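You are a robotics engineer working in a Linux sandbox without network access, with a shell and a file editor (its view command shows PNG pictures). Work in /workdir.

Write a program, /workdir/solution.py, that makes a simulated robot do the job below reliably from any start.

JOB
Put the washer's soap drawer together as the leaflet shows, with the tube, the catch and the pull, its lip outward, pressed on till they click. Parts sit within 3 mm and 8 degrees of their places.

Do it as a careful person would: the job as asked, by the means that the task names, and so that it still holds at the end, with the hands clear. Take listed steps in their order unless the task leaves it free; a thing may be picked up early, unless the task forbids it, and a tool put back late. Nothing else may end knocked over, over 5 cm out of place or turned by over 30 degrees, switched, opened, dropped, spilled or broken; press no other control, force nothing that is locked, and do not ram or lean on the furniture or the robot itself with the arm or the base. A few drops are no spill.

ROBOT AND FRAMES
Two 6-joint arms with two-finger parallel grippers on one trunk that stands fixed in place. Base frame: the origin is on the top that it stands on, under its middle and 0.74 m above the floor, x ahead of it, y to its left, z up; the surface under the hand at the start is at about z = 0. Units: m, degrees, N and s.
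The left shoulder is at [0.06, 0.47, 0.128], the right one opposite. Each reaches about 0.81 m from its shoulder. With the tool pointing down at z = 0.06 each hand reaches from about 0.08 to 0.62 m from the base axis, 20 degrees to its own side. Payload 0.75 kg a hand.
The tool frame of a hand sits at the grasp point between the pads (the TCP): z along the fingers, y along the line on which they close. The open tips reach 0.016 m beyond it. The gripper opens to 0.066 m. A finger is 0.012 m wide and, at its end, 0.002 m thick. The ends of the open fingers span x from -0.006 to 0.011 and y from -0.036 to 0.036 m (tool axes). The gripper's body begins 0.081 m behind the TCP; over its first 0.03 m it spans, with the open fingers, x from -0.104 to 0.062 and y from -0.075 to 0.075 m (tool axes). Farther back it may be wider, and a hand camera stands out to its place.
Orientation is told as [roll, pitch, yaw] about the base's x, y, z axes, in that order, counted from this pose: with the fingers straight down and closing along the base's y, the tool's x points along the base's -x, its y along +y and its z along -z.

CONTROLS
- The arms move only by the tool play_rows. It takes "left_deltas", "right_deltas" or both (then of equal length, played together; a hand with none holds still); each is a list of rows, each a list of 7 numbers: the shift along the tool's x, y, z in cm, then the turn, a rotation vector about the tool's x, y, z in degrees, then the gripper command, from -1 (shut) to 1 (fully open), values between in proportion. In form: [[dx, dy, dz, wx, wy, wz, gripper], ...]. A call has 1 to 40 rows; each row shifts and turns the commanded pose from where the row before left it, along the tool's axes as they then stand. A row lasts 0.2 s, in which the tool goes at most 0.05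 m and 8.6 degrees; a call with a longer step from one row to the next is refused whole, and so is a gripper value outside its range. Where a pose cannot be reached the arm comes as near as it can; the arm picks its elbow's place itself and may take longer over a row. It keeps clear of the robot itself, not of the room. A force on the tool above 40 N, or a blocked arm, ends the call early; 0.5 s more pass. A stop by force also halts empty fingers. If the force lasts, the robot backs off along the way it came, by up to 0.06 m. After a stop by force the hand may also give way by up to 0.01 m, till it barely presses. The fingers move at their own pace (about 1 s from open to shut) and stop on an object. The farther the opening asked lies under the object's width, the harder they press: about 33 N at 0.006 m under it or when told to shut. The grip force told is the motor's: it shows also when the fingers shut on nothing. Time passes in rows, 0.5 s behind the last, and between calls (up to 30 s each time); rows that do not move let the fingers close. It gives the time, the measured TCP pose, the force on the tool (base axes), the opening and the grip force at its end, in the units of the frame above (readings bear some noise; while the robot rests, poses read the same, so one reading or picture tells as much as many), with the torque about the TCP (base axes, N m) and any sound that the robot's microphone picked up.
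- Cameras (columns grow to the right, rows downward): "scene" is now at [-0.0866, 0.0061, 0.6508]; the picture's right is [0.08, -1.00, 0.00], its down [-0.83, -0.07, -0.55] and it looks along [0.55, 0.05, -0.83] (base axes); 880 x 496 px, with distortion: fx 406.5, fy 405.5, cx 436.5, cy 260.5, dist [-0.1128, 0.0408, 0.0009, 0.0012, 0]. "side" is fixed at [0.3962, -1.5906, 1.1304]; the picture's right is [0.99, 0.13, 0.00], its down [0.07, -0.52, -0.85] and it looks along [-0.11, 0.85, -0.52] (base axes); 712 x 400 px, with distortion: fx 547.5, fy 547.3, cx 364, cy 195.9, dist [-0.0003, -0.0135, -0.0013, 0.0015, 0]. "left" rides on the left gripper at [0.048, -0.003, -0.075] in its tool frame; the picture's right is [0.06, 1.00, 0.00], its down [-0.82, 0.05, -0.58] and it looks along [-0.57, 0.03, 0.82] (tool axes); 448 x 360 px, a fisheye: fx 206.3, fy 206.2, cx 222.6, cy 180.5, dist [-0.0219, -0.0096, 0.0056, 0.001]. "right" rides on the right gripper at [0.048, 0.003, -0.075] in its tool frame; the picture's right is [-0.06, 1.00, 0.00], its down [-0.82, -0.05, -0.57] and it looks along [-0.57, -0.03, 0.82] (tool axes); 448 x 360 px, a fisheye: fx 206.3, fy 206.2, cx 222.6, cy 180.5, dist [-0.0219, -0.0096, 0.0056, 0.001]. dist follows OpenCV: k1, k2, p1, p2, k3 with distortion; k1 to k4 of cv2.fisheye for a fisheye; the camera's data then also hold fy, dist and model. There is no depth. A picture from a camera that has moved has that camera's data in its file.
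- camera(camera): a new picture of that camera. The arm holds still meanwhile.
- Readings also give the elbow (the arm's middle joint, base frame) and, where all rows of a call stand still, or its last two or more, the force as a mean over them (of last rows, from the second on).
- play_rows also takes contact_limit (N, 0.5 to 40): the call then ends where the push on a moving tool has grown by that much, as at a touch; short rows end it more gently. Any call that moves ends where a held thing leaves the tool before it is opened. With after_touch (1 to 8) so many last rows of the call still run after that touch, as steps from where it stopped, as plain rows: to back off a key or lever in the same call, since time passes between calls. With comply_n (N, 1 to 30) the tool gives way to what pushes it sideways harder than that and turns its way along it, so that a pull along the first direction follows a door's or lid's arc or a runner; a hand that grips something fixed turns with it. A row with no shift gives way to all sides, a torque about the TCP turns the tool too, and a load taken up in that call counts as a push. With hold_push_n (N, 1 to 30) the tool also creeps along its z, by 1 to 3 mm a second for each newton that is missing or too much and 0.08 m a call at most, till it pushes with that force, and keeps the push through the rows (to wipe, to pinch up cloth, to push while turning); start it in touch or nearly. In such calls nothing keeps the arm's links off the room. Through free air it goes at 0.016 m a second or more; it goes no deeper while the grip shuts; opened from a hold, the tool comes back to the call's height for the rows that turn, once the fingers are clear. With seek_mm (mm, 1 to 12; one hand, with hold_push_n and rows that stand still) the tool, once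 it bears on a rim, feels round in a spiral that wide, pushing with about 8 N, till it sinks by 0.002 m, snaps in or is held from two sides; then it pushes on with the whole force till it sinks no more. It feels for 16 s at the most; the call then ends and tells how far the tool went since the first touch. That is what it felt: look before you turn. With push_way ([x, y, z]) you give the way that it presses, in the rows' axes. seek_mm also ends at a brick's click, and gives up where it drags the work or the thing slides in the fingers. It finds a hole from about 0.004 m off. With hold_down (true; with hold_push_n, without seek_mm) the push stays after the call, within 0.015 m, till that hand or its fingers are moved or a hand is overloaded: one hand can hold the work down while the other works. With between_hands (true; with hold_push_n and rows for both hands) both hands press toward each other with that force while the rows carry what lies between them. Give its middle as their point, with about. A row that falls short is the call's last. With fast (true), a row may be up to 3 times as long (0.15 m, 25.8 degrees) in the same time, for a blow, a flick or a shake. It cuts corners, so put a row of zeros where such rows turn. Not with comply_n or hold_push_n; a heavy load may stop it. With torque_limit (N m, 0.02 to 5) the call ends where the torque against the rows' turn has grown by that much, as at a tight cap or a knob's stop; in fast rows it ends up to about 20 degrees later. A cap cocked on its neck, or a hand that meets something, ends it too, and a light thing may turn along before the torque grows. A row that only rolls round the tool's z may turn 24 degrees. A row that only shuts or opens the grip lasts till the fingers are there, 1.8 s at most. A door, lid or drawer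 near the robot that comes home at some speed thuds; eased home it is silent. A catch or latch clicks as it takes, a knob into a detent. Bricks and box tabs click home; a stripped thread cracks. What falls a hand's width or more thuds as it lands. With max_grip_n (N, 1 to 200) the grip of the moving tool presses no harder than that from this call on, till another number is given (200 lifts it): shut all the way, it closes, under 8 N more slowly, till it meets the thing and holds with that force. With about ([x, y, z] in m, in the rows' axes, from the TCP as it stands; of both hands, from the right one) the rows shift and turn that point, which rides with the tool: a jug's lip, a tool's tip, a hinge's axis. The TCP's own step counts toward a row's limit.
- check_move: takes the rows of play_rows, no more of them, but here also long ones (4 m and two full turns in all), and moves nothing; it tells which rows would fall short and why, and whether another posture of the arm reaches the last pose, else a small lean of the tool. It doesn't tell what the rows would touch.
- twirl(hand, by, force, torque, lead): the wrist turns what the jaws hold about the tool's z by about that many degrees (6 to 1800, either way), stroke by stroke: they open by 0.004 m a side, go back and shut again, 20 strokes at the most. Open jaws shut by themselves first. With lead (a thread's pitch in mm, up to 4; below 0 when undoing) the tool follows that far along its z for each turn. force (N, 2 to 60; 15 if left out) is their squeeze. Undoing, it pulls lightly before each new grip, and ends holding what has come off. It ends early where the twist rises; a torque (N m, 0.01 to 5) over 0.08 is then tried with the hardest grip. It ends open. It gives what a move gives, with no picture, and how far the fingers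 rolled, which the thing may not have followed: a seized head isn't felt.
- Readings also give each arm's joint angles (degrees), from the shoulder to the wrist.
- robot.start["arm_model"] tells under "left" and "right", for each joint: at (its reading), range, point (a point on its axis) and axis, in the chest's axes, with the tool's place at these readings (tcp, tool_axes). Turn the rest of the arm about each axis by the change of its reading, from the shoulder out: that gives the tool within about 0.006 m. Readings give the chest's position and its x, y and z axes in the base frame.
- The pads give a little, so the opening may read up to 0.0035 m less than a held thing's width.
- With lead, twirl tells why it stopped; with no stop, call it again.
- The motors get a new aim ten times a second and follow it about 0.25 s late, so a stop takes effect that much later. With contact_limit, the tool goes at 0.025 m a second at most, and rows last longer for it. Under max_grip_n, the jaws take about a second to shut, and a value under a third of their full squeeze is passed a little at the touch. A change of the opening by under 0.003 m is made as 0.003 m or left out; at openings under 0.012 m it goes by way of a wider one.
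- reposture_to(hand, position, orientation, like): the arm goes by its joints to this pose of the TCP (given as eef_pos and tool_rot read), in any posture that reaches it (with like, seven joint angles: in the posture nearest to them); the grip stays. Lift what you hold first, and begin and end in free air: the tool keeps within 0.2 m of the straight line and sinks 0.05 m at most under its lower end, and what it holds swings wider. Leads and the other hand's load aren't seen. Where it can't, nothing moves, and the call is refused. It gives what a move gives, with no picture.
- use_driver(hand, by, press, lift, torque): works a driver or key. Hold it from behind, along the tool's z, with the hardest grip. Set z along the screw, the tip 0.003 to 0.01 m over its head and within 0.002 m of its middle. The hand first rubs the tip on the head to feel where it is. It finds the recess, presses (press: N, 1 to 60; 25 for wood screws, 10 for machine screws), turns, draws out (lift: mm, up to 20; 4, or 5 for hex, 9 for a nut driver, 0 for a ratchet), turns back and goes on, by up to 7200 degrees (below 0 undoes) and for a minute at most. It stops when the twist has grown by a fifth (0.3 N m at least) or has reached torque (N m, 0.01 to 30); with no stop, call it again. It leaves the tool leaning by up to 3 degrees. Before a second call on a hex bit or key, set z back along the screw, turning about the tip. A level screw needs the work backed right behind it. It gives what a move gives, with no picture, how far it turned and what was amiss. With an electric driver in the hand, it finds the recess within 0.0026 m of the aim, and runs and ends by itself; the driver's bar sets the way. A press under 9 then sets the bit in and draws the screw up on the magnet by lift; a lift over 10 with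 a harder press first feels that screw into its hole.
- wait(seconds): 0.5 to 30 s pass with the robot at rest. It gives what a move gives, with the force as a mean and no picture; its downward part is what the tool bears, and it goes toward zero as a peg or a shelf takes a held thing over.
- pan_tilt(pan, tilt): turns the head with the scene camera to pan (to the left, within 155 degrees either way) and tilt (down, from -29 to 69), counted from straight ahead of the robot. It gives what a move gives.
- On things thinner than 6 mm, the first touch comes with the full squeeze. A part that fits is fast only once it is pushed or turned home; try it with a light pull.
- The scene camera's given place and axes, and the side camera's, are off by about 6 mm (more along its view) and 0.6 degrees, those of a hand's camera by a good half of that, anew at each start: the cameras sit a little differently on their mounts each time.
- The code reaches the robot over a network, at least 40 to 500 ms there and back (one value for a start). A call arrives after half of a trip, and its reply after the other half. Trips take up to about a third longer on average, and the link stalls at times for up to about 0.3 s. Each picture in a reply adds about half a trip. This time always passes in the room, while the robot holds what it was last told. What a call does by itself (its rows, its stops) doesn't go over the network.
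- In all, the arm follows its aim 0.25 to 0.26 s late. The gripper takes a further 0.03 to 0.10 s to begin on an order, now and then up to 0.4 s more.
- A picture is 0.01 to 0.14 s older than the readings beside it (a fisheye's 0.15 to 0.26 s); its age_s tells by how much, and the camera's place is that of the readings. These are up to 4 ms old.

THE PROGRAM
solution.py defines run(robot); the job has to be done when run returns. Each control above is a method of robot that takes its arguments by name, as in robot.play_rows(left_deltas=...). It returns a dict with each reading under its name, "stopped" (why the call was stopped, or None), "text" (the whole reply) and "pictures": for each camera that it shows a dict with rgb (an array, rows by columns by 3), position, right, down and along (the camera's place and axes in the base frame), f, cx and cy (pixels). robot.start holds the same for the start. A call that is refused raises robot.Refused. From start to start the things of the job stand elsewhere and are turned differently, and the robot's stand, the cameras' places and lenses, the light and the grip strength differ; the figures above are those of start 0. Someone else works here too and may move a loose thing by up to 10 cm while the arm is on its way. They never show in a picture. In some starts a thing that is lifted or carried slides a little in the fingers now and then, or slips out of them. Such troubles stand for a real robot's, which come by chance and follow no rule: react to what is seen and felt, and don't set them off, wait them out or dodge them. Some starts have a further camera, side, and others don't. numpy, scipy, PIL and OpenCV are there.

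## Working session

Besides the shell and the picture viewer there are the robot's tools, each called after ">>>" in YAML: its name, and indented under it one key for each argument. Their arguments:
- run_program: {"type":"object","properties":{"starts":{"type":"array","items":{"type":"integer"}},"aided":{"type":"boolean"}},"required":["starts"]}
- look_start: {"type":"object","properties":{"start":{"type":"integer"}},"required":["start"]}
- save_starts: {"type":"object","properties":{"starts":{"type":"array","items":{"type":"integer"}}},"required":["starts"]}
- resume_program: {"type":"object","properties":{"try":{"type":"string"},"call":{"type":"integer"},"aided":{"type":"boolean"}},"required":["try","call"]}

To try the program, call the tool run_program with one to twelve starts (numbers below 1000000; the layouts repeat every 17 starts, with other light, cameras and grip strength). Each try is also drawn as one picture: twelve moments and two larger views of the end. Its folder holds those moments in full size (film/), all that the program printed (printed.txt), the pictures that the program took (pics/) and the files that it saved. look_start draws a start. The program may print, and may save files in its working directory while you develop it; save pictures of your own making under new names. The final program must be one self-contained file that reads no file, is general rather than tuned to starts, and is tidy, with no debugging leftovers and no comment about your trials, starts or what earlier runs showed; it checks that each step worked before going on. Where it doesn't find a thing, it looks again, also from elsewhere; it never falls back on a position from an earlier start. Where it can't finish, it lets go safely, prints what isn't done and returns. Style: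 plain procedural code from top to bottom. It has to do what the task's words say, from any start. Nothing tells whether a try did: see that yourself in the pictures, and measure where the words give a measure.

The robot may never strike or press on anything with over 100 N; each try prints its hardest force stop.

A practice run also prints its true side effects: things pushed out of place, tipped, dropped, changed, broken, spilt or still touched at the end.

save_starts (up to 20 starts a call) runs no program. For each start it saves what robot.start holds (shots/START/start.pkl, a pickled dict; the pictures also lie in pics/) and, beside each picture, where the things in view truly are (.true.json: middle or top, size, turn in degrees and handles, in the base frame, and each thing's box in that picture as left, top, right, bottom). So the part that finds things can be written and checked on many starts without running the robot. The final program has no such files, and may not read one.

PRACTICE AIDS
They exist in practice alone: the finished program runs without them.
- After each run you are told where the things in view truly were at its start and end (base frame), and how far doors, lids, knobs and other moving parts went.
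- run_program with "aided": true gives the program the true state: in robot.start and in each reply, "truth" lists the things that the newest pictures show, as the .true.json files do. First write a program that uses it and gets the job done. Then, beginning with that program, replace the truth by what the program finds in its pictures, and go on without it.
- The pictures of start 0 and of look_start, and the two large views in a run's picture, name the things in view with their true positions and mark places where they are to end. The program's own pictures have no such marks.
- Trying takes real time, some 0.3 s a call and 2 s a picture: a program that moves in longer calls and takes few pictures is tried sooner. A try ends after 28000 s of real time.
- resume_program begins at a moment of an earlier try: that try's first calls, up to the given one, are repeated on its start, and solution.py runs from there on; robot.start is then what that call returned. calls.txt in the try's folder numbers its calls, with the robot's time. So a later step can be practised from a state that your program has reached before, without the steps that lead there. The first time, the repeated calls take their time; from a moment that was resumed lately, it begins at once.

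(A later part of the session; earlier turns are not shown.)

```bash
cd /workdir && cat src/d_motion.py src/e_finding.py
```

```text
# ---------------------------------------------------------------- arms

# Joints: waist, shoulder, elbow, forearm roll, wrist pitch, wrist roll.
UPPER_ARM, FOREARM, WRIST = 0.3059, 0.3, 0.1997
LIMITS = np.array([[-170, -85, 14, -165, 12, -168], [170, 78, 158, 165, 120, 168]]) * DEG
FRICTION = np.array([0.2, 0.52, 0.45, 0.15, 0.1, 0.2]) * DEG
STIFFNESS = np.array([43, 265, 227, 10.4, 37.5, 10.4])
MOST_SAG = 2.2 * DEG
FULL_OPENING = 0.066
DOWN = turn('y', 180)
TOOL_AXES = np.array([[0, 0, 1, 0], [0, 1, 0, 0], [-1, 0, 0, 0], [0, 0, 0, 1.0]])

# robot: the controls; arms: what is known of each arm; places: where each thing is. Of the parts, seen: those looked
# at from near by; known: those of which it is clear which way round they are; strayed: dropped, and so in any
# posture; fitted: put into the body; clicked: heard to click; done: checked in their seats.
# missed: tool poses at which a grip failed; absent: (name, place) where a thing was looked for in vain.
job = SimpleNamespace()


class Setback(Exception):
    """A step didn't work, and has to be begun again from a new look."""


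def tool_from_joints(arm, joints):
    waist, shoulder, elbow, roll, pitch, spin = joints / DEG
    return (shift(*arm.shoulder) @ turn('z', waist) @ turn('y', shoulder - 90) @ shift(UPPER_ARM) @ turn('y', elbow)
            @ shift(FOREARM) @ turn('x', roll) @ turn('y', pitch) @ turn('x', spin) @ shift(WRIST) @ TOOL_AXES)


def joints_from_tool(arm, pose):
    """The elbow-up joint angles for a pose; beyond its reach the arm is given as straight."""
    x, y, z = pose[:3, 3] - WRIST * pose[:3, 2] - arm.shoulder
    elbow = np.arccos(np.clip((x * x + y * y + z * z - UPPER_ARM ** 2 - FOREARM ** 2) / (2 * UPPER_ARM * FOREARM), -1, 1))
    waist = np.arctan2(y, x)
    shoulder = np.arctan2(np.hypot(x, y), z) - np.arctan2(FOREARM * np.sin(elbow), UPPER_ARM + FOREARM * np.cos(elbow))
    hand = (turn('z', waist / DEG) @ turn('y', (shoulder + elbow) / DEG - 90)).T @ rotation_of(pose) @ TOOL_AXES.T
    return np.array([waist, shoulder, elbow, np.arctan2(hand[1, 0], -hand[2, 0]),
                     np.arccos(hand[0, 0].clip(-1, 1)), np.arctan2(hand[0, 1], hand[0, 2])])


def true_tool(arm, joints=None):
    """Where the tool really is at these joint readings, by default the present ones."""
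    return arm.base @ tool_from_joints(arm, (arm.joints if joints is None else joints) + arm.offsets) @ arm.flange


def joints_for(arm, pose):
    return joints_from_tool(arm, inv(arm.base) @ pose @ inv(arm.flange)) - arm.offsets


def joint_margin(arm, pose):
    """Degrees left to the nearest joint limit; negative where the pose is out of reach."""
    joints = joints_for(arm, pose)
    return min((joints - LIMITS[0]).min(), (LIMITS[1] - joints).min()) / DEG


def take_readings(reply):
    for arm in job.arms.values():
        angles = Rotation.from_euler('xyz', reply[arm.name + '_tool_rot'], degrees=True).as_rotvec()
        arm.reading = twist([*reply[arm.name + '_eef_pos'], *angles]) @ DOWN
        arm.joints = joints_from_tool(arm, arm.reading)
        arm.width = reply[arm.name + '_gripper_width']
        arm.force = np.array(reply[arm.name + '_ft_force'])


def listen(arm, reply):
    """Notes a click, or a clip coming loose, for the clip that is nearest to this hand."""
    sounds = str(reply.get('heard'))
    if 'snap' in sounds or 'pop' in sounds:
        name = min(CLICKING, key=lambda clip: gap(seat_of(clip), true_tool(arm))[0])
        if sounds.rfind('snap') > sounds.rfind('pop'):
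            job.clicked.add(name)
        else:
            job.clicked.discard(name)
            job.done.discard(name)


def wake_up(robot):
    vars(job).update(robot=robot, arms={}, places={}, seen=set(), known=set(), strayed=set(), fitted=[],
                     clicked=set(), done=set(), missed=[], absent=[])
    for name, side in zip(HANDS, (1, -1)):
        job.arms[name] = SimpleNamespace(
            name=name, side=side, shoulder=np.array([0.06, 0.47 * side, 0.128]), grip=1.0, load=None, hold=None,
            gripped=0.0, calibrated=False, base=np.eye(4), flange=np.eye(4), offsets=np.zeros(6), sag=np.zeros(6))
    take_readings(robot.start)
    for arm in job.arms.values():
        arm.command = arm.reading
        arm.mount = inv(arm.reading) @ picture_pose(robot.start['pictures'][arm.name])


def has_lost_load(arm):
    return arm.load is not None and arm.width < arm.gripped / 2


def play(arm, commands):
    """Sends joint commands, a row for each, and keeps track of the commanded pose."""
    rows = []
    for joints in commands:
        start, end = arm.command, tool_from_joints(arm, joints)
        distance, angle = gap(start, end)
        count = int(max(distance / 0.047, angle / 8.2)) + 1
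        for step in range(count):
            pose = between(start, end, (step + 1) / count)
            change = untwist(inv(arm.command) @ pose)
            rows.append([*(change[:3] * 100).tolist(), *(change[3:] / DEG).tolist(), float(arm.grip)])
            arm.command = pose
    for first in range(0, len(rows), 40):
        reply = job.robot.play_rows(**{arm.name + '_deltas': rows[first:first + 40]})
        take_readings(reply)
        listen(arm, reply)
        if reply['stopped']:
            arm.command = arm.reading
            raise Setback(reply['stopped'])
        if has_lost_load(arm):
            raise Setback(f'the {arm.load} has slipped out')


def commanded(arm):
    return joints_from_tool(arm, arm.command)


def follow(arm, path, rest=0):
    """Takes the joints along a path, leading each by its friction so that they all start together."""
    path = np.array(path)
    way = np.clip(np.diff(np.vstack([arm.joints, path]), axis=0) / (0.03 * DEG), -1, 1)
    commands = list(path + arm.sag + FRICTION * way)
    play(arm, commands + commands[-1:] * rest)


def eased(count):
    return (1 - np.cos(np.pi * np.arange(1, count + 1) / count)) / 4 + np.arange(1, count + 1) / (2 * count)


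def straight(arm, pose, step=8 * MM, rest=0):
    start = true_tool(arm)
    distance, angle = gap(start, pose)
    count = int(max(distance / step, angle / 3)) + 1
    follow(arm, [joints_for(arm, between(start, pose, share)) for share in eased(count)], rest)


def wrist_rates(arm):
    """How the wrist shifts with waist, shoulder and elbow, a column for each."""
    wrists = [apply(tool_from_joints(arm, arm.joints + change), [0, 0, -WRIST]) for change in 1e-4 * np.eye(7, 6, -1)[:4]]
    return (wrists[1:] - wrists[0]).T * 1e4


def nudge(arm, move):
    """Shifts the commanded pose without turning it, which keeps the joints' friction as it is."""
    start = arm.command
    play(arm, [joints_from_tool(arm, shift(*move * share) @ start) for share in (0.5, 1)])


def miss_of(arm, pose, tip):
    return apply(pose, tip) - apply(true_tool(arm), tip)


def creep(arm, pose, tip, drop):
    """A small step down that steers the tool's point `tip` toward the pose without turning a joint back."""
    rates = wrist_rates(arm)
    turns = np.linalg.solve(rates, [*miss_of(arm, pose, tip)[:2] * 0.65, -drop])
    turns[0] -= 0.025 * DEG
    turns[1:] = turns[1:].clip(0) * drop / abs(rates[2, 1:] @ turns[1:].clip(0))
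    nudge(arm, rates @ turns)


def learn_sag(arm, change):
    arm.sag = np.clip(arm.sag + change, -MOST_SAG, MOST_SAG)


def run_up(arm, pose, height):
    """Comes to this height over the pose with waist, shoulder and elbow all turning forward."""
    rates = wrist_rates(arm)
    above = shift(*-unit(rates.T).T @ [1.2 * MM, height / 2, height / 2]) @ pose
    goal = joints_for(arm, above)
    swing = goal - joints_for(arm, shift(*-rates @ np.array([0.6, 0.7, 0.8]) * DEG) @ above)
    follow(arm, [goal - swing * share for share in (1.1, 1, 0.8, 0.6, 0.4, 0.2, 0)], 1)
    error = goal - arm.joints
    note('run up', error / DEG, arm.force)  #DBG
    if arm.force[2] > 24 or gap(true_tool(arm), above)[0] > 0.02:
        raise Setback('the hand is held up on its way down')
    learn_sag(arm, error - 0.4 * error.clip(-0.4 * DEG, 0.4 * DEG))


def settle(arm, pose, tolerance, tries=4, tip=(0, 0, 0.016)):
    """Comes down on a pose from above, again and again till the tool's point `tip` is within tolerance."""
    for _ in range(tries):
        run_up(arm, pose, 9 * MM)
        free = arm.force[2]
        trace = [miss_of(arm, pose, tip)]  #DBG
        for _ in range(8):
            miss = miss_of(arm, pose, tip)
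            if miss[2] > -1.2 * MM or np.hypot(*miss[:2]) > 2.5 * MM - 0.3 * miss[2] or arm.force[2] > free + 8:
                break
            creep(arm, pose, tip, np.clip(-miss[2] / 2, 1.5 * MM, 3 * MM))
            trace.append(miss_of(arm, pose, tip))  #DBG
        note('settle', *[(turn('z', -arm.joints[0] / DEG)[:3, :3] @ t / MM).round(1) for t in trace], arm.force[2] - free)  #DBG
        if np.hypot(*miss[:2]) < tolerance:
            break


def lower(arm, pose, tip, step):
    """Goes on down to the pose, unless the tool lags as if it bore on something; gives the height that is left."""
    left, lag, free = -miss_of(arm, pose, tip)[2], 0.0, arm.force[2]
    while left > 0.5 * MM and lag < (3 if arm.force[2] > free + 9 else 5) * MM:
        drop = np.clip(left, 2 * MM, step)
        creep(arm, pose, tip, drop)
        before, left = left, -miss_of(arm, pose, tip)[2]
        lag = max(0.0, lag + drop - (before - left))
        note('lower', miss_of(arm, pose, tip) / MM, lag / MM, arm.force)  #DBG
    return left


def press(arm, tip, most, enough):
    """Presses straight down, harder and harder, till enough() holds, the push is `most` newtons or the tool slides."""
    heights = np.array([apply(tool_from_joints(arm, arm.joints + change), tip)[2] for change in 1e-4 * np.eye(7, 6, -1)])
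    lead_per_newton = (heights[0] - heights[1:]) * 1e4 / STIFFNESS
    start, before = commanded(arm), true_tool(arm)
    for push in np.arange(2.5, most + 1, 2.5):
        if enough() or arm.force[2] > 34 or miss_of(arm, before, tip)[2] > 9 * MM:
            break
        play(arm, [start + push * lead_per_newton] * 2)
        note('press', push, -miss_of(arm, before, tip) / MM, gap(before, true_tool(arm))[1], arm.force)  #DBG
    play(arm, [commanded(arm) + share * (arm.joints + arm.sag - commanded(arm)) for share in (0.4, 0.8, 1, 1)])
    note('eased', -miss_of(arm, before, tip) / MM, gap(before, true_tool(arm))[1], arm.force)  #DBG


def set_opening(arm, opening):
    arm.grip = np.clip(2 * opening / FULL_OPENING - 1, -1, 1)
    play(arm, [commanded(arm)])


def fingers_at(pose, opening):
    return [(FINGERS[side], pose @ shift(y=side * opening / 2)) for side in (-1, 1)]


def load_of(arm, pose):
    return [(SHAPES[arm.load], pose @ arm.hold)] if arm.load else []


def obstacles(*but):
    return [(STAND, np.eye(4))] + [(SHAPES[name], pose) for name, pose in job.places.items() if name not in but]


def clearance(moving, fixed, enough=30 * MM):
    """The least distance between two lists of (shape, pose) pairs, up to `enough`."""
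    least = enough
    for shape, pose in moving:
        corners = apply(pose, shape.corners)
        for other, other_pose in fixed:
            others = apply(other_pose, other.corners)
            if np.maximum(corners.min(0) - others.max(0), others.min(0) - corners.max(0)).max() < least:
                seen_from_other = inv(other_pose) @ pose
                least = min(least, distance_to(other, apply(seen_from_other, shape.point)).min(),
                            distance_to(shape, apply(inv(seen_from_other), other.point)).min())
    return least


def hand_at(pose, opening):
    return fingers_at(pose, opening) + [(PALM, pose)]


def lowest(things):
    return min(apply(pose, shape.corners)[:, 2].min() for shape, pose in things)


def room_for(arm, pose):
    """The room that the hand and its load have at a pose."""
    moving = hand_at(pose, arm.width) + load_of(arm, pose)
    return min(lowest(moving), clearance(moving, obstacles(arm.load)))


def raised(arm, joints, height, radius):
    """Joints with the wrist at least this high and at most this far out, and the hand turned as before."""
    pose = tool_from_joints(arm, joints)
    out = pose[:3, 3] - WRIST * pose[:3, 2] - arm.shoulder
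    rise = max(0.0, height - pose[2, 3])
    radius = min(radius, np.sqrt(max(0.585 ** 2 - (out[2] + rise) ** 2, 0.04)))
    pull_in = min(0.0, radius / np.hypot(*out[:2]) - 1)
    return np.clip(joints_from_tool(arm, shift(*(out[:2] * pull_in), rise) @ pose), *LIMITS)


def travel(arm, pose, rest=0):
    """Goes to a pose by the lowest way that keeps clear of everything."""
    goal = joints_for(arm, pose)
    wanted = min(20 * MM, room_for(arm, true_tool(arm)) - 2 * MM, room_for(arm, pose) - 2 * MM)
    best = None
    for height, radius in ((0, 1), (0.1, 1), (0.14, 1), (0.18, 1), (0.18, 0.42), (0.24, 0.33)):
        stops = [arm.joints, raised(arm, arm.joints, height, radius), raised(arm, goal, height, radius), goal]
        path = []
        for start, end in zip(stops, stops[1:]):
            distance, angle = gap(tool_from_joints(arm, start), tool_from_joints(arm, end))
            count = int(np.ceil(max(distance / 0.028, angle / 6, np.abs(end - start).max() / (6 * DEG)) - 0.02))
            path += [start + (end - start) * share for share in eased(count)] if count else []
        path.append(goal)
        room = min(room_for(arm, true_tool(arm, joints)) for joints in path)
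        if best is None or room > best[0] + MM:
            best = (room, path)
        if room >= wanted:
            break
    note('travel', arm.name, pose[:3, 3] / MM, 'room', best[0] / MM, wanted / MM, height, len(best[1]))  #DBG
    follow(arm, best[1], rest)
    learn_sag(arm, 0.5 * (goal - arm.joints))


def park(arm):
    pose = shift(0.2, 0.44 * arm.side, 0.24) @ DOWN
    if gap(true_tool(arm), pose)[0] > 0.03:
        travel(arm, pose)


def make_way_for(arm):
    for other in job.arms.values():
        if other is not arm:
            park(other)


# ---------------------------------------------------------------- finding things

UPRIGHT, ON_SIDE, ON_END = np.eye(4), turn('x', 90), turn('y', 90)
RESTS = dict(body=[UPRIGHT], holder=[UPRIGHT], front=[UPRIGHT], cup=[UPRIGHT], cover=[UPRIGHT], cap=[UPRIGHT],
             catch=[ON_SIDE, UPRIGHT], pull=[UPRIGHT], tube=[ON_SIDE, UPRIGHT])
ROUND, SQUARE, OBLONG, KEYED = range(0, 360, 30), (0, 90, 180, 270), (0, 180), (0,)
DIVIDERS = ('gate', 'divider')
HOLDER_SLOTS = dict(gate=shift(0, -27 * MM, 5 * MM), divider=shift(0, 27 * MM, 5 * MM))
ON_TABLE = (15, 15, 0.3, 0.1, 0.1, 15)


def resting(name, rotation):
    """The thing turned this way, lying on the table with its middle over the origin."""
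    corners = apply(rotation, SHAPES[name].corners)
    return shift(*-apply(rotation, SHAPES[name].middle)[:2], -corners[:, 2].min()) @ rotation


def middle_of(name, pose=None):
    return apply(job.places[name] if pose is None else pose, SHAPES[name].middle)


def about_middle(name, pose, rotation):
    centre = shift(*middle_of(name, pose))
    return centre @ rotation @ inv(centre) @ pose


def rests_of(name):
    return [UPRIGHT, ON_SIDE, ON_END] if name in job.strayed else RESTS[name]


def headings(name, rest):
    reach = np.linalg.norm(apply(resting(name, rest), SHAPES[name].corners)[:, :2], axis=1).max()
    if name in ('tube', 'cap') and rest is UPRIGHT:
        return [0]
    return np.arange(0, 360 if name in ('holder', *DIVIDERS) else 180, np.clip(0.55 / reach, 6, 30))


def spread_out(points, spacing):
    """The points in their order, without those that are near an earlier one."""
    kept = []
    while len(points):
        kept.append(points[0])
        points = points[np.linalg.norm(points - points[0], axis=1) > spacing]
    return kept


def likely_spots(view, name, pose):
    """Places on the table where the picture has a patch of the thing's colour and about its size."""
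    half = np.ptp(apply(pose, SHAPES[name].corners), axis=0) / 2
    x, y = np.meshgrid(np.arange(-0.1, 0.62, 2 * MM), np.arange(-0.6, 0.6, 2 * MM))
    points = np.dstack([x, y, np.full_like(x, half[2])])
    ahead = unit(points - view.pose[:3, 3]) @ view.pose[:3, 2] > 0.5
    patch = (sample(own_colour(view, name) * view.free, project(view, points)) > 0.5) & ahead
    patch = cv2.morphologyEx(patch.astype(np.uint8), cv2.MORPH_CLOSE, np.ones((3, 3), np.uint8))
    depth = cv2.distanceTransform(patch, cv2.DIST_L2, 5) * 2 * MM
    narrow = min(half[:2])
    ridge = ((depth >= cv2.dilate(depth, np.ones((9, 9), np.uint8)) - 0.5 * MM)
             & (depth > (0.25 if name == 'holder' else 0.6) * narrow) & (depth < 1.3 * np.hypot(narrow, half[2]) + 3 * MM))
    points = points[ridge][np.argsort(-depth[ridge])]
    return [spot[:2] for spot in spread_out(points[distance_to(STAND, points) > 0], 20 * MM)]


def discredit(name, pose):
    """What is taken off a match's score at a place where the thing has been looked for in vain."""
    return 0.22 * sum(other == name and np.linalg.norm(place - middle_of(name, pose)) < 0.03 for other, place in job.absent)


def in_holder(pose):
    """The dividers that still stand in the holder, with their poses if the holder has this one."""
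    return {name: pose @ slot for name, slot in HOLDER_SLOTS.items() if name not in job.fitted and name not in job.strayed}


def holder_match(view, name, pose, moves, screens=()):
    """Like outline_match, for the holder together with the dividers in it."""
    things = {name: pose, **in_holder(pose)}
    return np.mean([outline_match(view, one, things[one], moves, [(SHAPES[other], things[other]) for other in things if other != one])
                    for one in things], 0)


def scan(view, name):
    """The best match for a thing anywhere on the table, as (score, pose)."""
    matches, match = [], holder_match if name == 'holder' else outline_match
    for rest in rests_of(name):
        pose = resting(name, rest)
        moves = grid(0.04 if name in ('holder', 'body') else 0.02, (4 if name in ('holder', 'body', 'front') else 2.5) * MM)
        for spot in likely_spots(view, name, pose):
            poses = [shift(*spot) @ turn('z', angle) @ pose for angle in headings(name, rest)]
            score, found = search(view, name, poses, moves, match=match)
            matches.append((score - discredit(name, found), found))
    if not matches:
        return 0.0, None
    pose = best_of(matches)[1]
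    if name == 'holder':
        pose = search(view, name, [spun(pose, angle) for angle in range(-8, 9, 2)], grid(5 * MM, MM), match=match)[1]
    else:
        pose = fit_shape([view], name, pose, ON_TABLE, (4, 3, 2), coarse=3)[0]
    return match(view, name, pose, np.zeros((1, 3)))[0] - discredit(name, pose), pose


def find_leaflet(view):
    poses = [shift(x, y) @ turn('z', angle) for x in (0.42, 0.5, 0.58) for y in (-0.16, -0.08, 0, 0.08, 0.16)
             for angle in range(-114, -65, 4)]
    return search(view, 'leaflet', poses, grid(0.04, 5 * MM))[1]


def best_body_fit(view, guesses, doubt, reaches):
    """Fits the body from each (pose, coarse rounds) guess, and gives the fit with the most rim found."""
    fits = [fit_shape([view], 'body', pose, doubt, reaches, screens=with_body(pose, job.fitted), coarse=coarse)
            for pose, coarse in guesses]
    note('body fits', np.array([fit[1] for fit in fits]))  #DBG
    return max(fits, key=lambda fit: fit[1])


def with_body(pose, names):
    """The shapes and poses of these fitted parts, were the body at this pose."""
    return [(SHAPES[name], pose @ inv(job.places['body']) @ job.places[name]) for name in names]


def move_body(pose):
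    for name, (_, moved) in zip(job.fitted, with_body(pose, job.fitted)):
        job.places[name] = moved
    job.places['body'] = pose


def hand_view(arm):
    reply = job.robot.camera(camera=arm.name)
    listen(arm, reply)
    picture, tool = reply['pictures'][arm.name], true_tool(arm)
    return without(make_view(picture, tool @ arm.mount), fingers_at(tool, arm.width), 2)


def refine_body(view, pose):
    """Fits the body's rim, which at the first sight also tells its front from its sides."""
    if 'body' not in job.places:
        return best_body_fit(view, [(spun(pose, angle), 2) for angle in SQUARE], ON_TABLE, (4, 3, 2, 2))[0]
    pose = min((spun(pose, angle) for angle in SQUARE), key=lambda turned: gap(turned, job.places['body'])[1])
    return best_body_fit(view, [(pose, 2), (job.places['body'], 0)], ON_TABLE, (4, 3, 2, 2))[0]


def survey(view, wanted):
    """Finds the wanted things in a view of the table, big ones first, and gives the names of those it misses."""
    if 'leaflet' not in job.places:
        job.places['leaflet'] = find_leaflet(view)
    missing = list(wanted)
    for name in wanted:
        others = ['leaflet'] if name == 'body' else [other for other in job.places if other not in (*missing, *DIVIDERS)]
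        if COLOURS[name] in ('yellow', 'wood'):
            others.remove('leaflet')
        rest = without(view, [(SHAPES[other], job.places[other]) for other in others], 1)
        score, pose = scan(rest, name)
        note('scan', name, score)  #DBG
        if score < {'body': 0.5, 'holder': 0.22}.get(name, 0.35):
            continue
        missing.remove(name)
        if name == 'body':
            move_body(refine_body(rest, pose))
        else:
            job.places[name] = pose
        if name == 'holder':
            job.places.update(in_holder(pose))
    show(view, list(job.places.items()), 'survey')  #DBG
    return missing


def views_of_table():
    """Views from the head, turned three ways, and then from the hands, held high over the table."""
    for pan in (0, 25, -25):
        job.robot.pan_tilt(pan=pan, tilt=60)
        picture = job.robot.camera(camera='scene')['pictures']['scene']
        yield make_view(picture, picture_pose(picture))
    for arm in job.arms.values():
        for x, y in ((0.36, 0.3), (0.36, 0.08), (0.14, 0.16)):
            target = np.array([x, y * arm.side, 0])
            pose = best_look(arm, target, 0.27, bearing(target - arm.shoulder), 15, 45)
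            if pose is not None:
                yield go_and_look(arm, pose)


def look_round():
    """Parks the arms and finds the loose things anew, looking from one place after another till all are seen.

    A strayed part is left out, until it has been looked for in vain where it was last.
    """
    for arm in job.arms.values():
        park(arm)
    job.seen.clear()
    job.known.clear()
    missing = [name for name in (*RESTS, *DIVIDERS) if name not in job.fitted
               and (discredit(name, job.places[name]) if name in job.strayed else name in RESTS)]
    for view in views_of_table():
        missing = survey(view, missing)
        if not missing:
            break
```

```bash
cd /workdir && cat src/f_calibration.py src/g_planning.py
```

```text
# ---------------------------------------------------------------- calibration

def finger_edges(view, opening):
    """Points on the inner edges, tips and outer edges of both fingers, in the tool's frame."""
    points, along, inside = [], [], []
    for side in (-1, 1):
        corner = FINGER[0] * [1, side, 1] + [0, side * opening / 2, 0]
        for a, b, shares in ((0, 2, np.linspace(0.03, 0.8, 40)), (0, 4, np.linspace(0.15, 0.85, 8)),
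                             (5, 7, np.linspace(0.03, 0.48, 25))):
            points.append(corner[a] + np.outer(shares, corner[b] - corner[a]))
            along.append(np.tile(unit(corner[b] - corner[a]), (len(shares), 1)))
            inside.append(np.tile([FINGER_X * MM, side * (opening / 2 + 4 * MM), 0], (len(shares), 1)))
    points, along, inside = np.vstack(points), np.vstack(along), np.vstack(inside)
    pixels = project(view, points)
    normal = unit((project(view, points + MM * along) - pixels)[:, ::-1] * [-1, 1])
    normal *= -np.sign(((project(view, inside) - pixels) * normal).sum(1))[:, None]
    return SimpleNamespace(point=points, pixel=pixels, normal=normal)


def calibrate_mount(arm):
    """Finds the camera's place on the hand from where it sees the fingers at two openings."""
    shots = []
    for opening in (0.024, FULL_OPENING):
        set_opening(arm, opening)
        play(arm, [commanded(arm)])
        view = hand_view(arm)
        shots.append((view, view.rgb.max(2).clip(0, 110), arm.width))
    total, nominal = np.zeros(6), arm.mount
    anchor = place_of(nominal)
    for reach in (24, 18, 12, 8, 5, 3, 2, 2):
        rows = []
        for view, image, opening in shots:
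            view.pose = arm.mount
            edges = finger_edges(view, opening)
            offset, strength = edge_offsets(image, edges, reach, -1)
            rate = (pixel_rates(view, edges.point) * edges.normal[:, None]).sum(2)
            rows.append(np.c_[rate, np.cross(edges.point - nominal[:3, 3], rate), offset, strength])
        rows = np.vstack(rows)
        total += solve_change(rows[:, :6], rows[:, 6], 0.5 * (rows[:, 7] / 25).clip(0, 1) ** 2, 1.5 * reach,
                              np.repeat([4 * MM, 0.35 * DEG], 3), total)
        arm.mount = anchor @ inv(twist(total)) @ inv(anchor) @ nominal
    note('mount', arm.name, -total / np.repeat([MM, DEG], 3), np.median(np.abs(rows[:, 6])))  #DBG


def look_pose(arm, target, distance, yaw, tilt):
    """The tool pose that has the target this far from the camera, in the part of the picture clear of the fingers."""
    rotation = turn('z', yaw) @ turn('y', -tilt) @ DOWN
    seen_at = arm.mount[:3, 3] + distance * unit(np.array([-0.2, 0, 1]))
    return shift(*(target - apply(rotation, seen_at))) @ rotation


def best_look(arm, target, distance, yaw=None, tilt=0, spread=180):
    """A reachable, clear pose to see the target from, as near as may be to this yaw and tilt (None: the present yaw)."""
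    yaw = heading(true_tool(arm) @ DOWN) if yaw is None else yaw
    options = [(abs(swing) / 40 + abs(lean) / 12 + farther / 0.03,
                look_pose(arm, target, distance + farther, yaw + swing, tilt + lean))
               for swing in range(-spread, spread + 1, 15) for lean in (0, 10, -10, 20, -20, 35) for farther in (0, 0.03, 0.07)]
    for _, pose in sorted(options, key=lambda option: option[0]):
        if joint_margin(arm, pose) > 3 and room_for(arm, pose) > 20 * MM:
            return pose
    return None


def go_and_look(arm, pose):
    if pose is None:
        raise Setback('there is no room to look from')
    make_way_for(arm)
    travel(arm, pose, 2)
    return hand_view(arm)


def fit_calibration(arm, sightings):
    """Joint offsets and small shifts of base and flange that make the body's sightings agree."""
    def adopt(values):
        arm.offsets, arm.flange = values[:6] * DEG, twist(values[6:12] * np.repeat([MM, DEG], 3))
        arm.base = shift(*values[12:15] * MM)
        return spun(first_guess, values[15])

    def errors(values):
        body = adopt(values)
        misses = [untwist(inv(body) @ true_tool(arm, joints) @ arm.mount @ seen) for joints, seen in sightings]
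        return np.r_[(np.array(misses) / np.repeat([0.4 * MM, 0.15 * DEG], 3)).ravel(), values / doubt]

    first_guess = job.places['body']
    doubt = np.array([1, 1, 1, 3, 3, 3, 0.7, 0.7, 0.7, 0.4, 0.4, 0.4, 15, 15, 1.5, 2])
    values = least_squares(errors, np.zeros(16)).x
    misses = errors(values)[:-16].reshape(-1, 6)
    note('calibration', arm.name, values, np.abs(misses).max(1))  #DBG
    return adopt(values), np.abs(misses).max(1)


def calibrate_arm(arm):
    """Looks at the body from several sides, since the joint readings are some degrees off."""
    sightings, body, missed = [], job.places['body'], 0
    before = body
    outward = bearing(body[:3, 3] - arm.shoulder)
    for yaw, tilt in ((0, 10), (0, 35), (-60, 25), (-110, 0), (-50, -10), (50, -10), (110, 0), (60, 25)):
        pose = best_look(arm, middle_of('body', body), 0.2, outward + yaw, tilt, 45)
        if pose is None:
            continue
        view = go_and_look(arm, pose)
        match = search(view, 'body', [spun(body, angle) for angle in (-7, 0, 7)], grid(0.045, 3 * MM))[1]
        guesses = [(match, 2), (body, 0)] if sightings else [(spun(match, angle), 2) for angle in SQUARE]
        seen, found = best_body_fit(view, guesses, (20, 20, 10, 4, 4, 8), (12, 8, 5, 3, 2, 2))
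        show(view, [('body', seen)], f'cal {found:.2f}')  #DBG
        if found < 0.55:
            missed += 1
            if missed > 1:
                raise Setback('the body is not where it was')
            continue
        if not sightings:
            job.places['body'] = spun(body, 90 * round((heading(seen) - heading(body)) / 90))
        sightings.append((arm.joints, inv(view.pose) @ seen))
        body, misses = fit_calibration(arm, sightings)
        if misses.max() > 10:
            raise Setback('the sightings of the body disagree')
    job.places['body'] = body
    look_round()
    if len(sightings) < 4 or gap(job.places['body'], before)[0] > 8 * MM:
        raise Setback('the body has moved')


# ---------------------------------------------------------------- grips and seats

def part(seat, entry, turns, pinches, free=0, pressing=0, room=0):
    """seat: its place on the body; entry: how far above that it meets its guide; turns: those that leave it the same;
    pinches: (place of the finger tips, yaws, width), the best first; free: how far it slides home by itself;
    pressing: the opening at which both finger tips bear on its top; room: what the fingers should have at the seat."""
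    return SimpleNamespace(seat=shift(*np.array(seat) * MM), entry=entry * MM, turns=turns, pinches=pinches,
                           free=free * MM, pressing=pressing * MM, room=room * MM)


ACROSS_Y, ACROSS_X = (0, 180), (90, 270)
DIVIDER_PINCHES = [((0, 0, 43.5), ACROSS_Y, 11.4)] + [((0, y, z), ACROSS_X, 29.8) for y, z in ((0, 43.5), (3, 46), (-3, 46))]
# In the order of the leaflet.
PARTS = dict(
    tube=part((0, 38, 4), 12, ROUND, [((0, 0, 22), ROUND, 15), ((0, 0, 27), ROUND, 15)], pressing=8, room=5),
    cap=part((0, 38, 12), 32, ROUND, [((0, 0, 24), ROUND, 24.8), ((0, 0, 31), ROUND, 24.8)], room=5),
    cover=part((0, -45.3, 35), 9, OBLONG, [((0, 0, 8), ACROSS_X, 11.4), ((0, 0, 8), ACROSS_Y, 33.4)]),
    gate=part((-50.4, 35, 4), 40, OBLONG, DIVIDER_PINCHES),
    divider=part((50.4, -20, 4), 40, OBLONG, DIVIDER_PINCHES),
    cup=part((50.4, 52.3, 4), 40, SQUARE, [((0, 0, 42.5), SQUARE, 47)], pressing=42),
    catch=part((0, 88.5, 34), 10, OBLONG, [((0, 0, 7), ACROSS_X, 25.8), ((0, 0, 11.7), ACROSS_Y, 14.6)]),
    front=part((0, -87.6, 0), 40, KEYED, [((0, 0, 32), ACROSS_Y, 13.8)], free=15),
    pull=part((0, -87.6, 56), 7, KEYED, [((0, -2.95, 4.5), ACROSS_Y, 19.3)]),
)
CLICKING = ('tube', 'catch', 'pull')
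TWO_ENDED, TWO_SIDED = ('tube', 'catch'), ('front', 'pull')
PINCH = np.array([FINGER_X, 0, 12]) * MM
TIPS = np.array([FINGER_X, 0, 16]) * MM
PLAY, RELEASE = 14 * MM, 6 * MM
EASY_REACH = 0.53
TILTS, STEEP_TILTS = (0, 12, -12, 24, -24, 36), (-36, 45, -45, 54, -54)


def pinch_pose(tips, yaw, tilt):
    """The tool pose whose finger ends close just above this point, along the y axis turned by yaw."""
    return shift(*tips + 4 * MM * UP) @ turn('z', yaw) @ turn('y', -tilt) @ DOWN @ shift(*-PINCH)


def grips(pinches, tilts=TILTS):
    """Ways to hold an upright thing, each with its width and a cost."""
    return [SimpleNamespace(pose=pinch_pose(np.array(tips) * MM, yaw, tilt), width=width * MM, up=UP,
                            cost=rank + (tilt / 14) ** 2)
            for rank, (tips, yaws, width) in enumerate(pinches) for yaw in yaws for tilt in tilts]


def strain(arm, pose):
    """A cost for working at this pose, which grows near the arm's limits, near the robot itself and where a grip has failed."""
    margin = min(joint_margin(arm, shift(z=height) @ pose) for height in (0, 0.075))
    cramp = 42 - distance_to(STAND, apply(pose, HAND_CORNERS)).min() / MM
    if margin < 4 or cramp > 31:
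        return np.inf
    stretch = 48 - joints_for(arm, shift(z=0.04) @ pose)[2] / DEG
    failures = sum(np.all(np.less(gap(pose, missed), (0.02, 20))) for missed in job.missed)
    return np.sum(np.clip([stretch / 11, 2 - margin / 10, cramp / 12], 0, None) ** 2) + 3 * failures


def by_cost(options):
    return sorted((option for option in options if option.cost < np.inf), key=lambda option: option.cost)


def ways_to_take(pose, ways):
    """The arms and grips that reach a thing at this pose, the easiest first."""
    return by_cost(SimpleNamespace(arm=arm, grip=grip, cost=grip.cost + strain(arm, pose @ grip.pose))
                   for arm in job.arms.values() if not arm.load for grip in ways)


def room_round(name, pose, opening):
    """The room that the hand has beside a part, or none where it is too near the table."""
    hand = hand_at(pose, opening)
    return clearance(hand, obstacles(name)) if lowest(hand) > 1.5 * MM else 0.0


def seat_of(name):
    if name == 'pull' and 'front' in job.done:
        return job.places['front'] @ shift(z=56 * MM)
    return job.places['body'] @ PARTS[name].seat


def turn_in_seat(name):
    """The one of the part's like turns in its seat that is nearest to how it stands."""
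    return min(PARTS[name].turns, key=lambda angle: gap(seat_of(name) @ turn('z', angle), job.places[name])[1])


def plan_fitting(name, pose):
    """The cheapest arm, grip and turn that take the part from this pose to its seat."""
    options, spec = [], PARTS[name]
    for way in ways_to_take(pose, grips(spec.pinches, TILTS + STEEP_TILTS if name in DIVIDERS else TILTS)):
        first_roll = joints_for(way.arm, pose @ way.grip.pose)[5]
        for angle in spec.turns:
            end = seat_of(name) @ shift(z=spec.free) @ turn('z', angle) @ way.grip.pose
            roll = joints_for(way.arm, end)[5]
            cost = way.cost + strain(way.arm, end) + abs(roll) / 4 + abs(roll - first_roll) / 8
            options.append(SimpleNamespace(arm=way.arm, grip=way.grip, angle=angle, end=end, cost=cost))
    best = None
    for plan in by_cost(options):
        if best and plan.cost >= best.cost:
            break
        room = room_round(name, plan.end, plan.grip.width + RELEASE)
        plan.cost += max(0.0, spec.room - room) / MM
        if (room > 0.5 * MM and (not best or plan.cost < best.cost)
                and room_round(name, pose @ plan.grip.pose, plan.grip.width + PLAY) > 2 * MM):
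            best = plan
    return best


def other_way_round(name, pose):
    """The pose with the part's two like ends or sides swapped."""
    half_turn = shift(*SHAPES[name].middle) @ turn('y' if name in TWO_ENDED else 'z', 180)
    return pose @ half_turn @ shift(*-SHAPES[name].middle)


def upward(name, pose):
    """Which of its own directions a part points up: z if it stands, -z if on its head, else it lies."""
    axis = pose[2, :3]
    if PARTS[name].turns is ROUND and abs(axis[2]) < 0.7:
        return unit(axis * [1, 1, 0])
    return np.sign(axis) * (np.abs(axis) == np.abs(axis).max())


def is_ready(name, pose):
    """Whether a part goes to its seat straight from this posture; a divider has to, since it can't be stood up."""
    return name in DIVIDERS or upward(name, pose)[2] > 0


def pointing_up(axis):
    """A rotation that makes this direction of a part point up."""
    return turn('y', -np.arccos(np.clip(axis[2], -1, 1)) / DEG) @ turn('z', -bearing(axis))


def bulk_of(name):
    """The corners of a part, but for the front's pins."""
    return SHAPES[name].solids[0] if name == 'front' else SHAPES[name].corners


def slanted_grips(name, now, then, slants):
    """Grips that lean from the part's direction that points up now toward the one that will, if they lean far."""
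    corners, across, turning = bulk_of(name), np.cross(now, then), slants[0] > 0
    height = np.ptp(corners @ then)
    point = (corners.min(0) + corners.max(0)) / 2 + 2 * MM * now + (0.15 * height if turning and height < 0.06 else 0) * then
    for slant in slants:
        ahead = -np.cos(slant * DEG) * now - np.sin(slant * DEG) * then
        for side in (1, -1):
            pose = shift(*point)
            pose[:3, :3] = np.c_[np.cross(side * across, ahead), side * across, ahead]
            yield SimpleNamespace(pose=pose @ shift(*-PINCH), width=np.ptp(corners @ across),
                                  up=then if turning else now, cost=abs(slant - slants[0]) / 10)


def turning_grips(name, pose, slants=(45, 40, 50, 35, 55)):
    """Grips that bring a part a quarter turn nearer to standing; on either end, as long as these aren't told apart.

    The front and the pull are too long to be held by their ends, and so go by way of standing on one.
    """
    now = upward(name, pose)
    if name in TWO_SIDED and not now[0]:
        thens = [ON_END[2, :3], -ON_END[2, :3]]
    elif now[2]:
        thens = [turn('z', angle)[:3, 1] for angle in PARTS[name].turns]
    else:
        thens = [UP, -UP] if name in TWO_ENDED and name not in job.known else [UP]
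    return [grip for then in thens for grip in slanted_grips(name, now, then, slants)
            if all(lowest(hand_at(resting(name, pointing_up(up)) @ grip.pose, grip.width)) > 2 * MM for up in (now, grip.up))]


def is_handy(name, pose):
    """Whether the next thing to be done with a part is easy from this pose."""
    if upward(name, pose)[2] < 0 and name in TWO_ENDED and name not in job.known:
        pose = other_way_round(name, pose)
    if is_ready(name, pose):
        plan = plan_fitting(name, pose)
        return plan is not None and plan.cost < (6 if pose[2, 2] > 0.7 else 18)
    return any(way.cost < 1.5 and room_round(name, pose @ way.grip.pose, way.grip.width + PLAY) > 8 * MM
               for way in ways_to_take(pose, turning_grips(name, pose)))


def free_spots(name, rest, arms):
    """Clear places on the table for a part, those near it and well within the arms' reach first."""
    spots = grid(0.4, 0.02) + [0.25, 0, 0]
    reach = np.array([np.linalg.norm(spots[:, :2] - arm.shoulder[:2], axis=1) for arm in arms])
    cost = (np.linalg.norm(spots - middle_of(name), axis=1) / 0.1
            + ((np.abs(reach - 0.35) - 0.05).clip(0) ** 2).sum(0) / 0.06 ** 2
            + (0.12 - distance_to(STAND, spots + 0.02 * UP)).clip(0) / 0.015)
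    room = np.min([distance_to(shape, apply(inv(pose), spots + 4 * MM * UP)) for shape, pose in obstacles(name)], 0)
    radius = np.linalg.norm(apply(rest, SHAPES[name].corners)[:, :2], axis=1).max()
    good = (room > min(radius, 0.04) + 0.045) & (spots[:, 0] > 0.06) & (spots[:, 0] < 0.45) & (reach.max(0) < 0.56)
    return spread_out(spots[good][np.argsort(cost[good])], 35 * MM)


def ways_to_set_down(name, way, arms):
    """Plans to set a part down with this arm and grip, at spots that these arms reach."""
    arm, grip = way.arm, way.grip
    rest, first_roll = resting(name, pointing_up(grip.up)), joints_for(arm, job.places[name] @ grip.pose)[5]
    for spot in free_spots(name, rest, arms)[:8]:
        options = []
        for angle in range(0, 360, 20):
            end = shift(*spot) @ turn('z', angle) @ rest
            joints = joints_for(arm, end @ grip.pose)
            cost = strain(arm, end @ grip.pose) + abs(joints[3]) + abs(joints[5] - first_roll) / 4
            options.append(SimpleNamespace(arm=arm, grip=grip, end=end, cost=way.cost + cost))
        for plan in by_cost(options)[:6]:
            if (room_round(name, plan.end @ grip.pose, grip.width + PLAY) > 10 * MM
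                    and clearance([(SHAPES[name], plan.end)], obstacles(name)) > 25 * MM):
                yield plan


def plan_moving(name, ways, handy=True):
    """An arm, a grip and a place on the table for the part; if asked, one that is handy for the next step."""
    pose = job.places[name]
    starts = [way for way in ways_to_take(pose, ways)[:24]
              if room_round(name, pose @ way.grip.pose, way.grip.width + PLAY) > 3 * MM]
    for way in starts[:6]:
        for arms in ([way.arm], job.arms.values()):
            for plan in ways_to_set_down(name, way, arms):
                if not handy or is_handy(name, plan.end):
                    return plan
    return None


def plan_carrying(name):
    """A move that brings a part, the way it rests, to where the next step is easy."""
    now, leans = upward(name, job.places[name]), (0, 12, -12, 24, -24)
    if now[2] > 0:
        return None if name in DIVIDERS else plan_moving(name, grips(PARTS[name].pinches))
    lengthwise = ON_END[2, :3] if now[2] else UP
    plans = (plan_moving(name, [grip for grip in slanted_grips(name, now, then, leans) if grip.width < 0.058])
             for then in (lengthwise, np.cross(now, lengthwise)))
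    return next((plan for plan in plans if plan), None)


def plan_standing(name):
    """A move that turns a part toward standing, or else brings it where that can be done."""
    pose = job.places[name]
    plan = plan_moving(name, turning_grips(name, pose)) or plan_moving(name, turning_grips(name, pose), False)
    if plan is None or plan.cost > 6 and not is_handy(name, pose):
        return plan_carrying(name) or plan
    return plan


FOOTPRINT = make_shape([slab(78.1, 80, -5, 90), box(-85, 85, -100, -80, -5, 90), box(-13, 13, 80, 96.3, -5, 90)], 20)
WALL_PINCHES = [((x, 5, 30), ACROSS_X, 3) for x in (24.2, -24.2, 76.6, -76.6)] + [((-50, 78.5, 30), ACROSS_Y, 3)]


def overreach(name, bodies):
    """For each pose of the body, how far the part's seat is out of easy reach of the arms that get at the part."""
    shoulders = np.array([arm.shoulder[:2] for arm in job.arms.values()])
    spans = np.linalg.norm(shoulders - middle_of(name)[:2], axis=1)
    seats = (np.array(bodies) @ PARTS[name].seat)[:, None, :2, 3]
    reach = np.linalg.norm(seats - shoulders[spans <= max(EASY_REACH, spans.min())], axis=2)
    return np.maximum(reach.min(1) - EASY_REACH, 0.125 - np.linalg.norm(seats[:, 0], axis=1)).clip(0)


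def elbow_room(name, bodies):
    """For each pose of the body, how far it is from the part."""
    points = apply(job.places[name], SHAPES[name].point[::4])
    return np.array([distance_to(FOOTPRINT, apply(inv(body), points)).min() for body in bodies])


def plan_sliding(name, away=False):
    """An arm, a grip on a wall and a clear way that bring the body within easier reach, or away from the part."""
    body = job.places['body']
    moves = [(move, angle) for move in grid(0.15, 0.015) for angle in range(-45, 46, 15)]
    ends = np.array([shift(*move) @ spun(body, angle) for move, angle in moves])
    costs = np.array([np.linalg.norm(move) / 0.04 + abs(angle) / 20 for move, angle in moves])
    costs += overreach(name, ends) / 0.002 + (0.21 - np.linalg.norm(ends[:, :2, 3], axis=1)).clip(0) / 0.01
    costs += sum((overreach(other, ends) / 0.012).clip(0, 2) for other in PARTS if other in job.places and other not in job.fitted)
    if away:
        costs[elbow_room(name, ends) < 0.06] = np.inf
    else:
        costs[overreach(name, ends) > max(0.0, overreach(name, [body])[0] - 0.02)] = np.inf
    others = np.vstack([apply(pose, shape.point[::2]) for shape, pose in obstacles('body', *job.fitted)])
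    others = others[(others[:, 2] < 0.07) & (np.linalg.norm(others - body[:3, 3], axis=1) < 0.38)]

    def room(pose):
        return distance_to(FOOTPRINT, apply(inv(pose), others)).min(initial=1.0)

    least = min(20 * MM, room(body) - 2 * MM)
    options = by_cost(SimpleNamespace(end=end, cost=cost + max(0.0, 0.045 - room(end)) / 0.008)
                      for end, cost in zip(ends, costs) if cost < np.inf and room(end) > least)
    ways = ways_to_take(body, grips(WALL_PINCHES, (0, 12, -12, 24)))
    ways = [way for way in ways if way.cost < 7 and room_round('body', body @ way.grip.pose, 3 * MM + PLAY) > 2 * MM]
    for option in options:
        path = [between(body, option.end, share) for share in np.linspace(0.1, 1, 10)]
        if min(map(room, path)) < min(least, 12 * MM):
            continue
        for way in ways:
            hands = [pose @ way.grip.pose for pose in path]
            if (max(strain(way.arm, hand) for hand in hands) < 4
                    and clearance([(PALM, hand) for hand in hands], obstacles('body', *job.fitted)) > 10 * MM):
                return SimpleNamespace(arm=way.arm, grip=way.grip, end=option.end)
    return None
```

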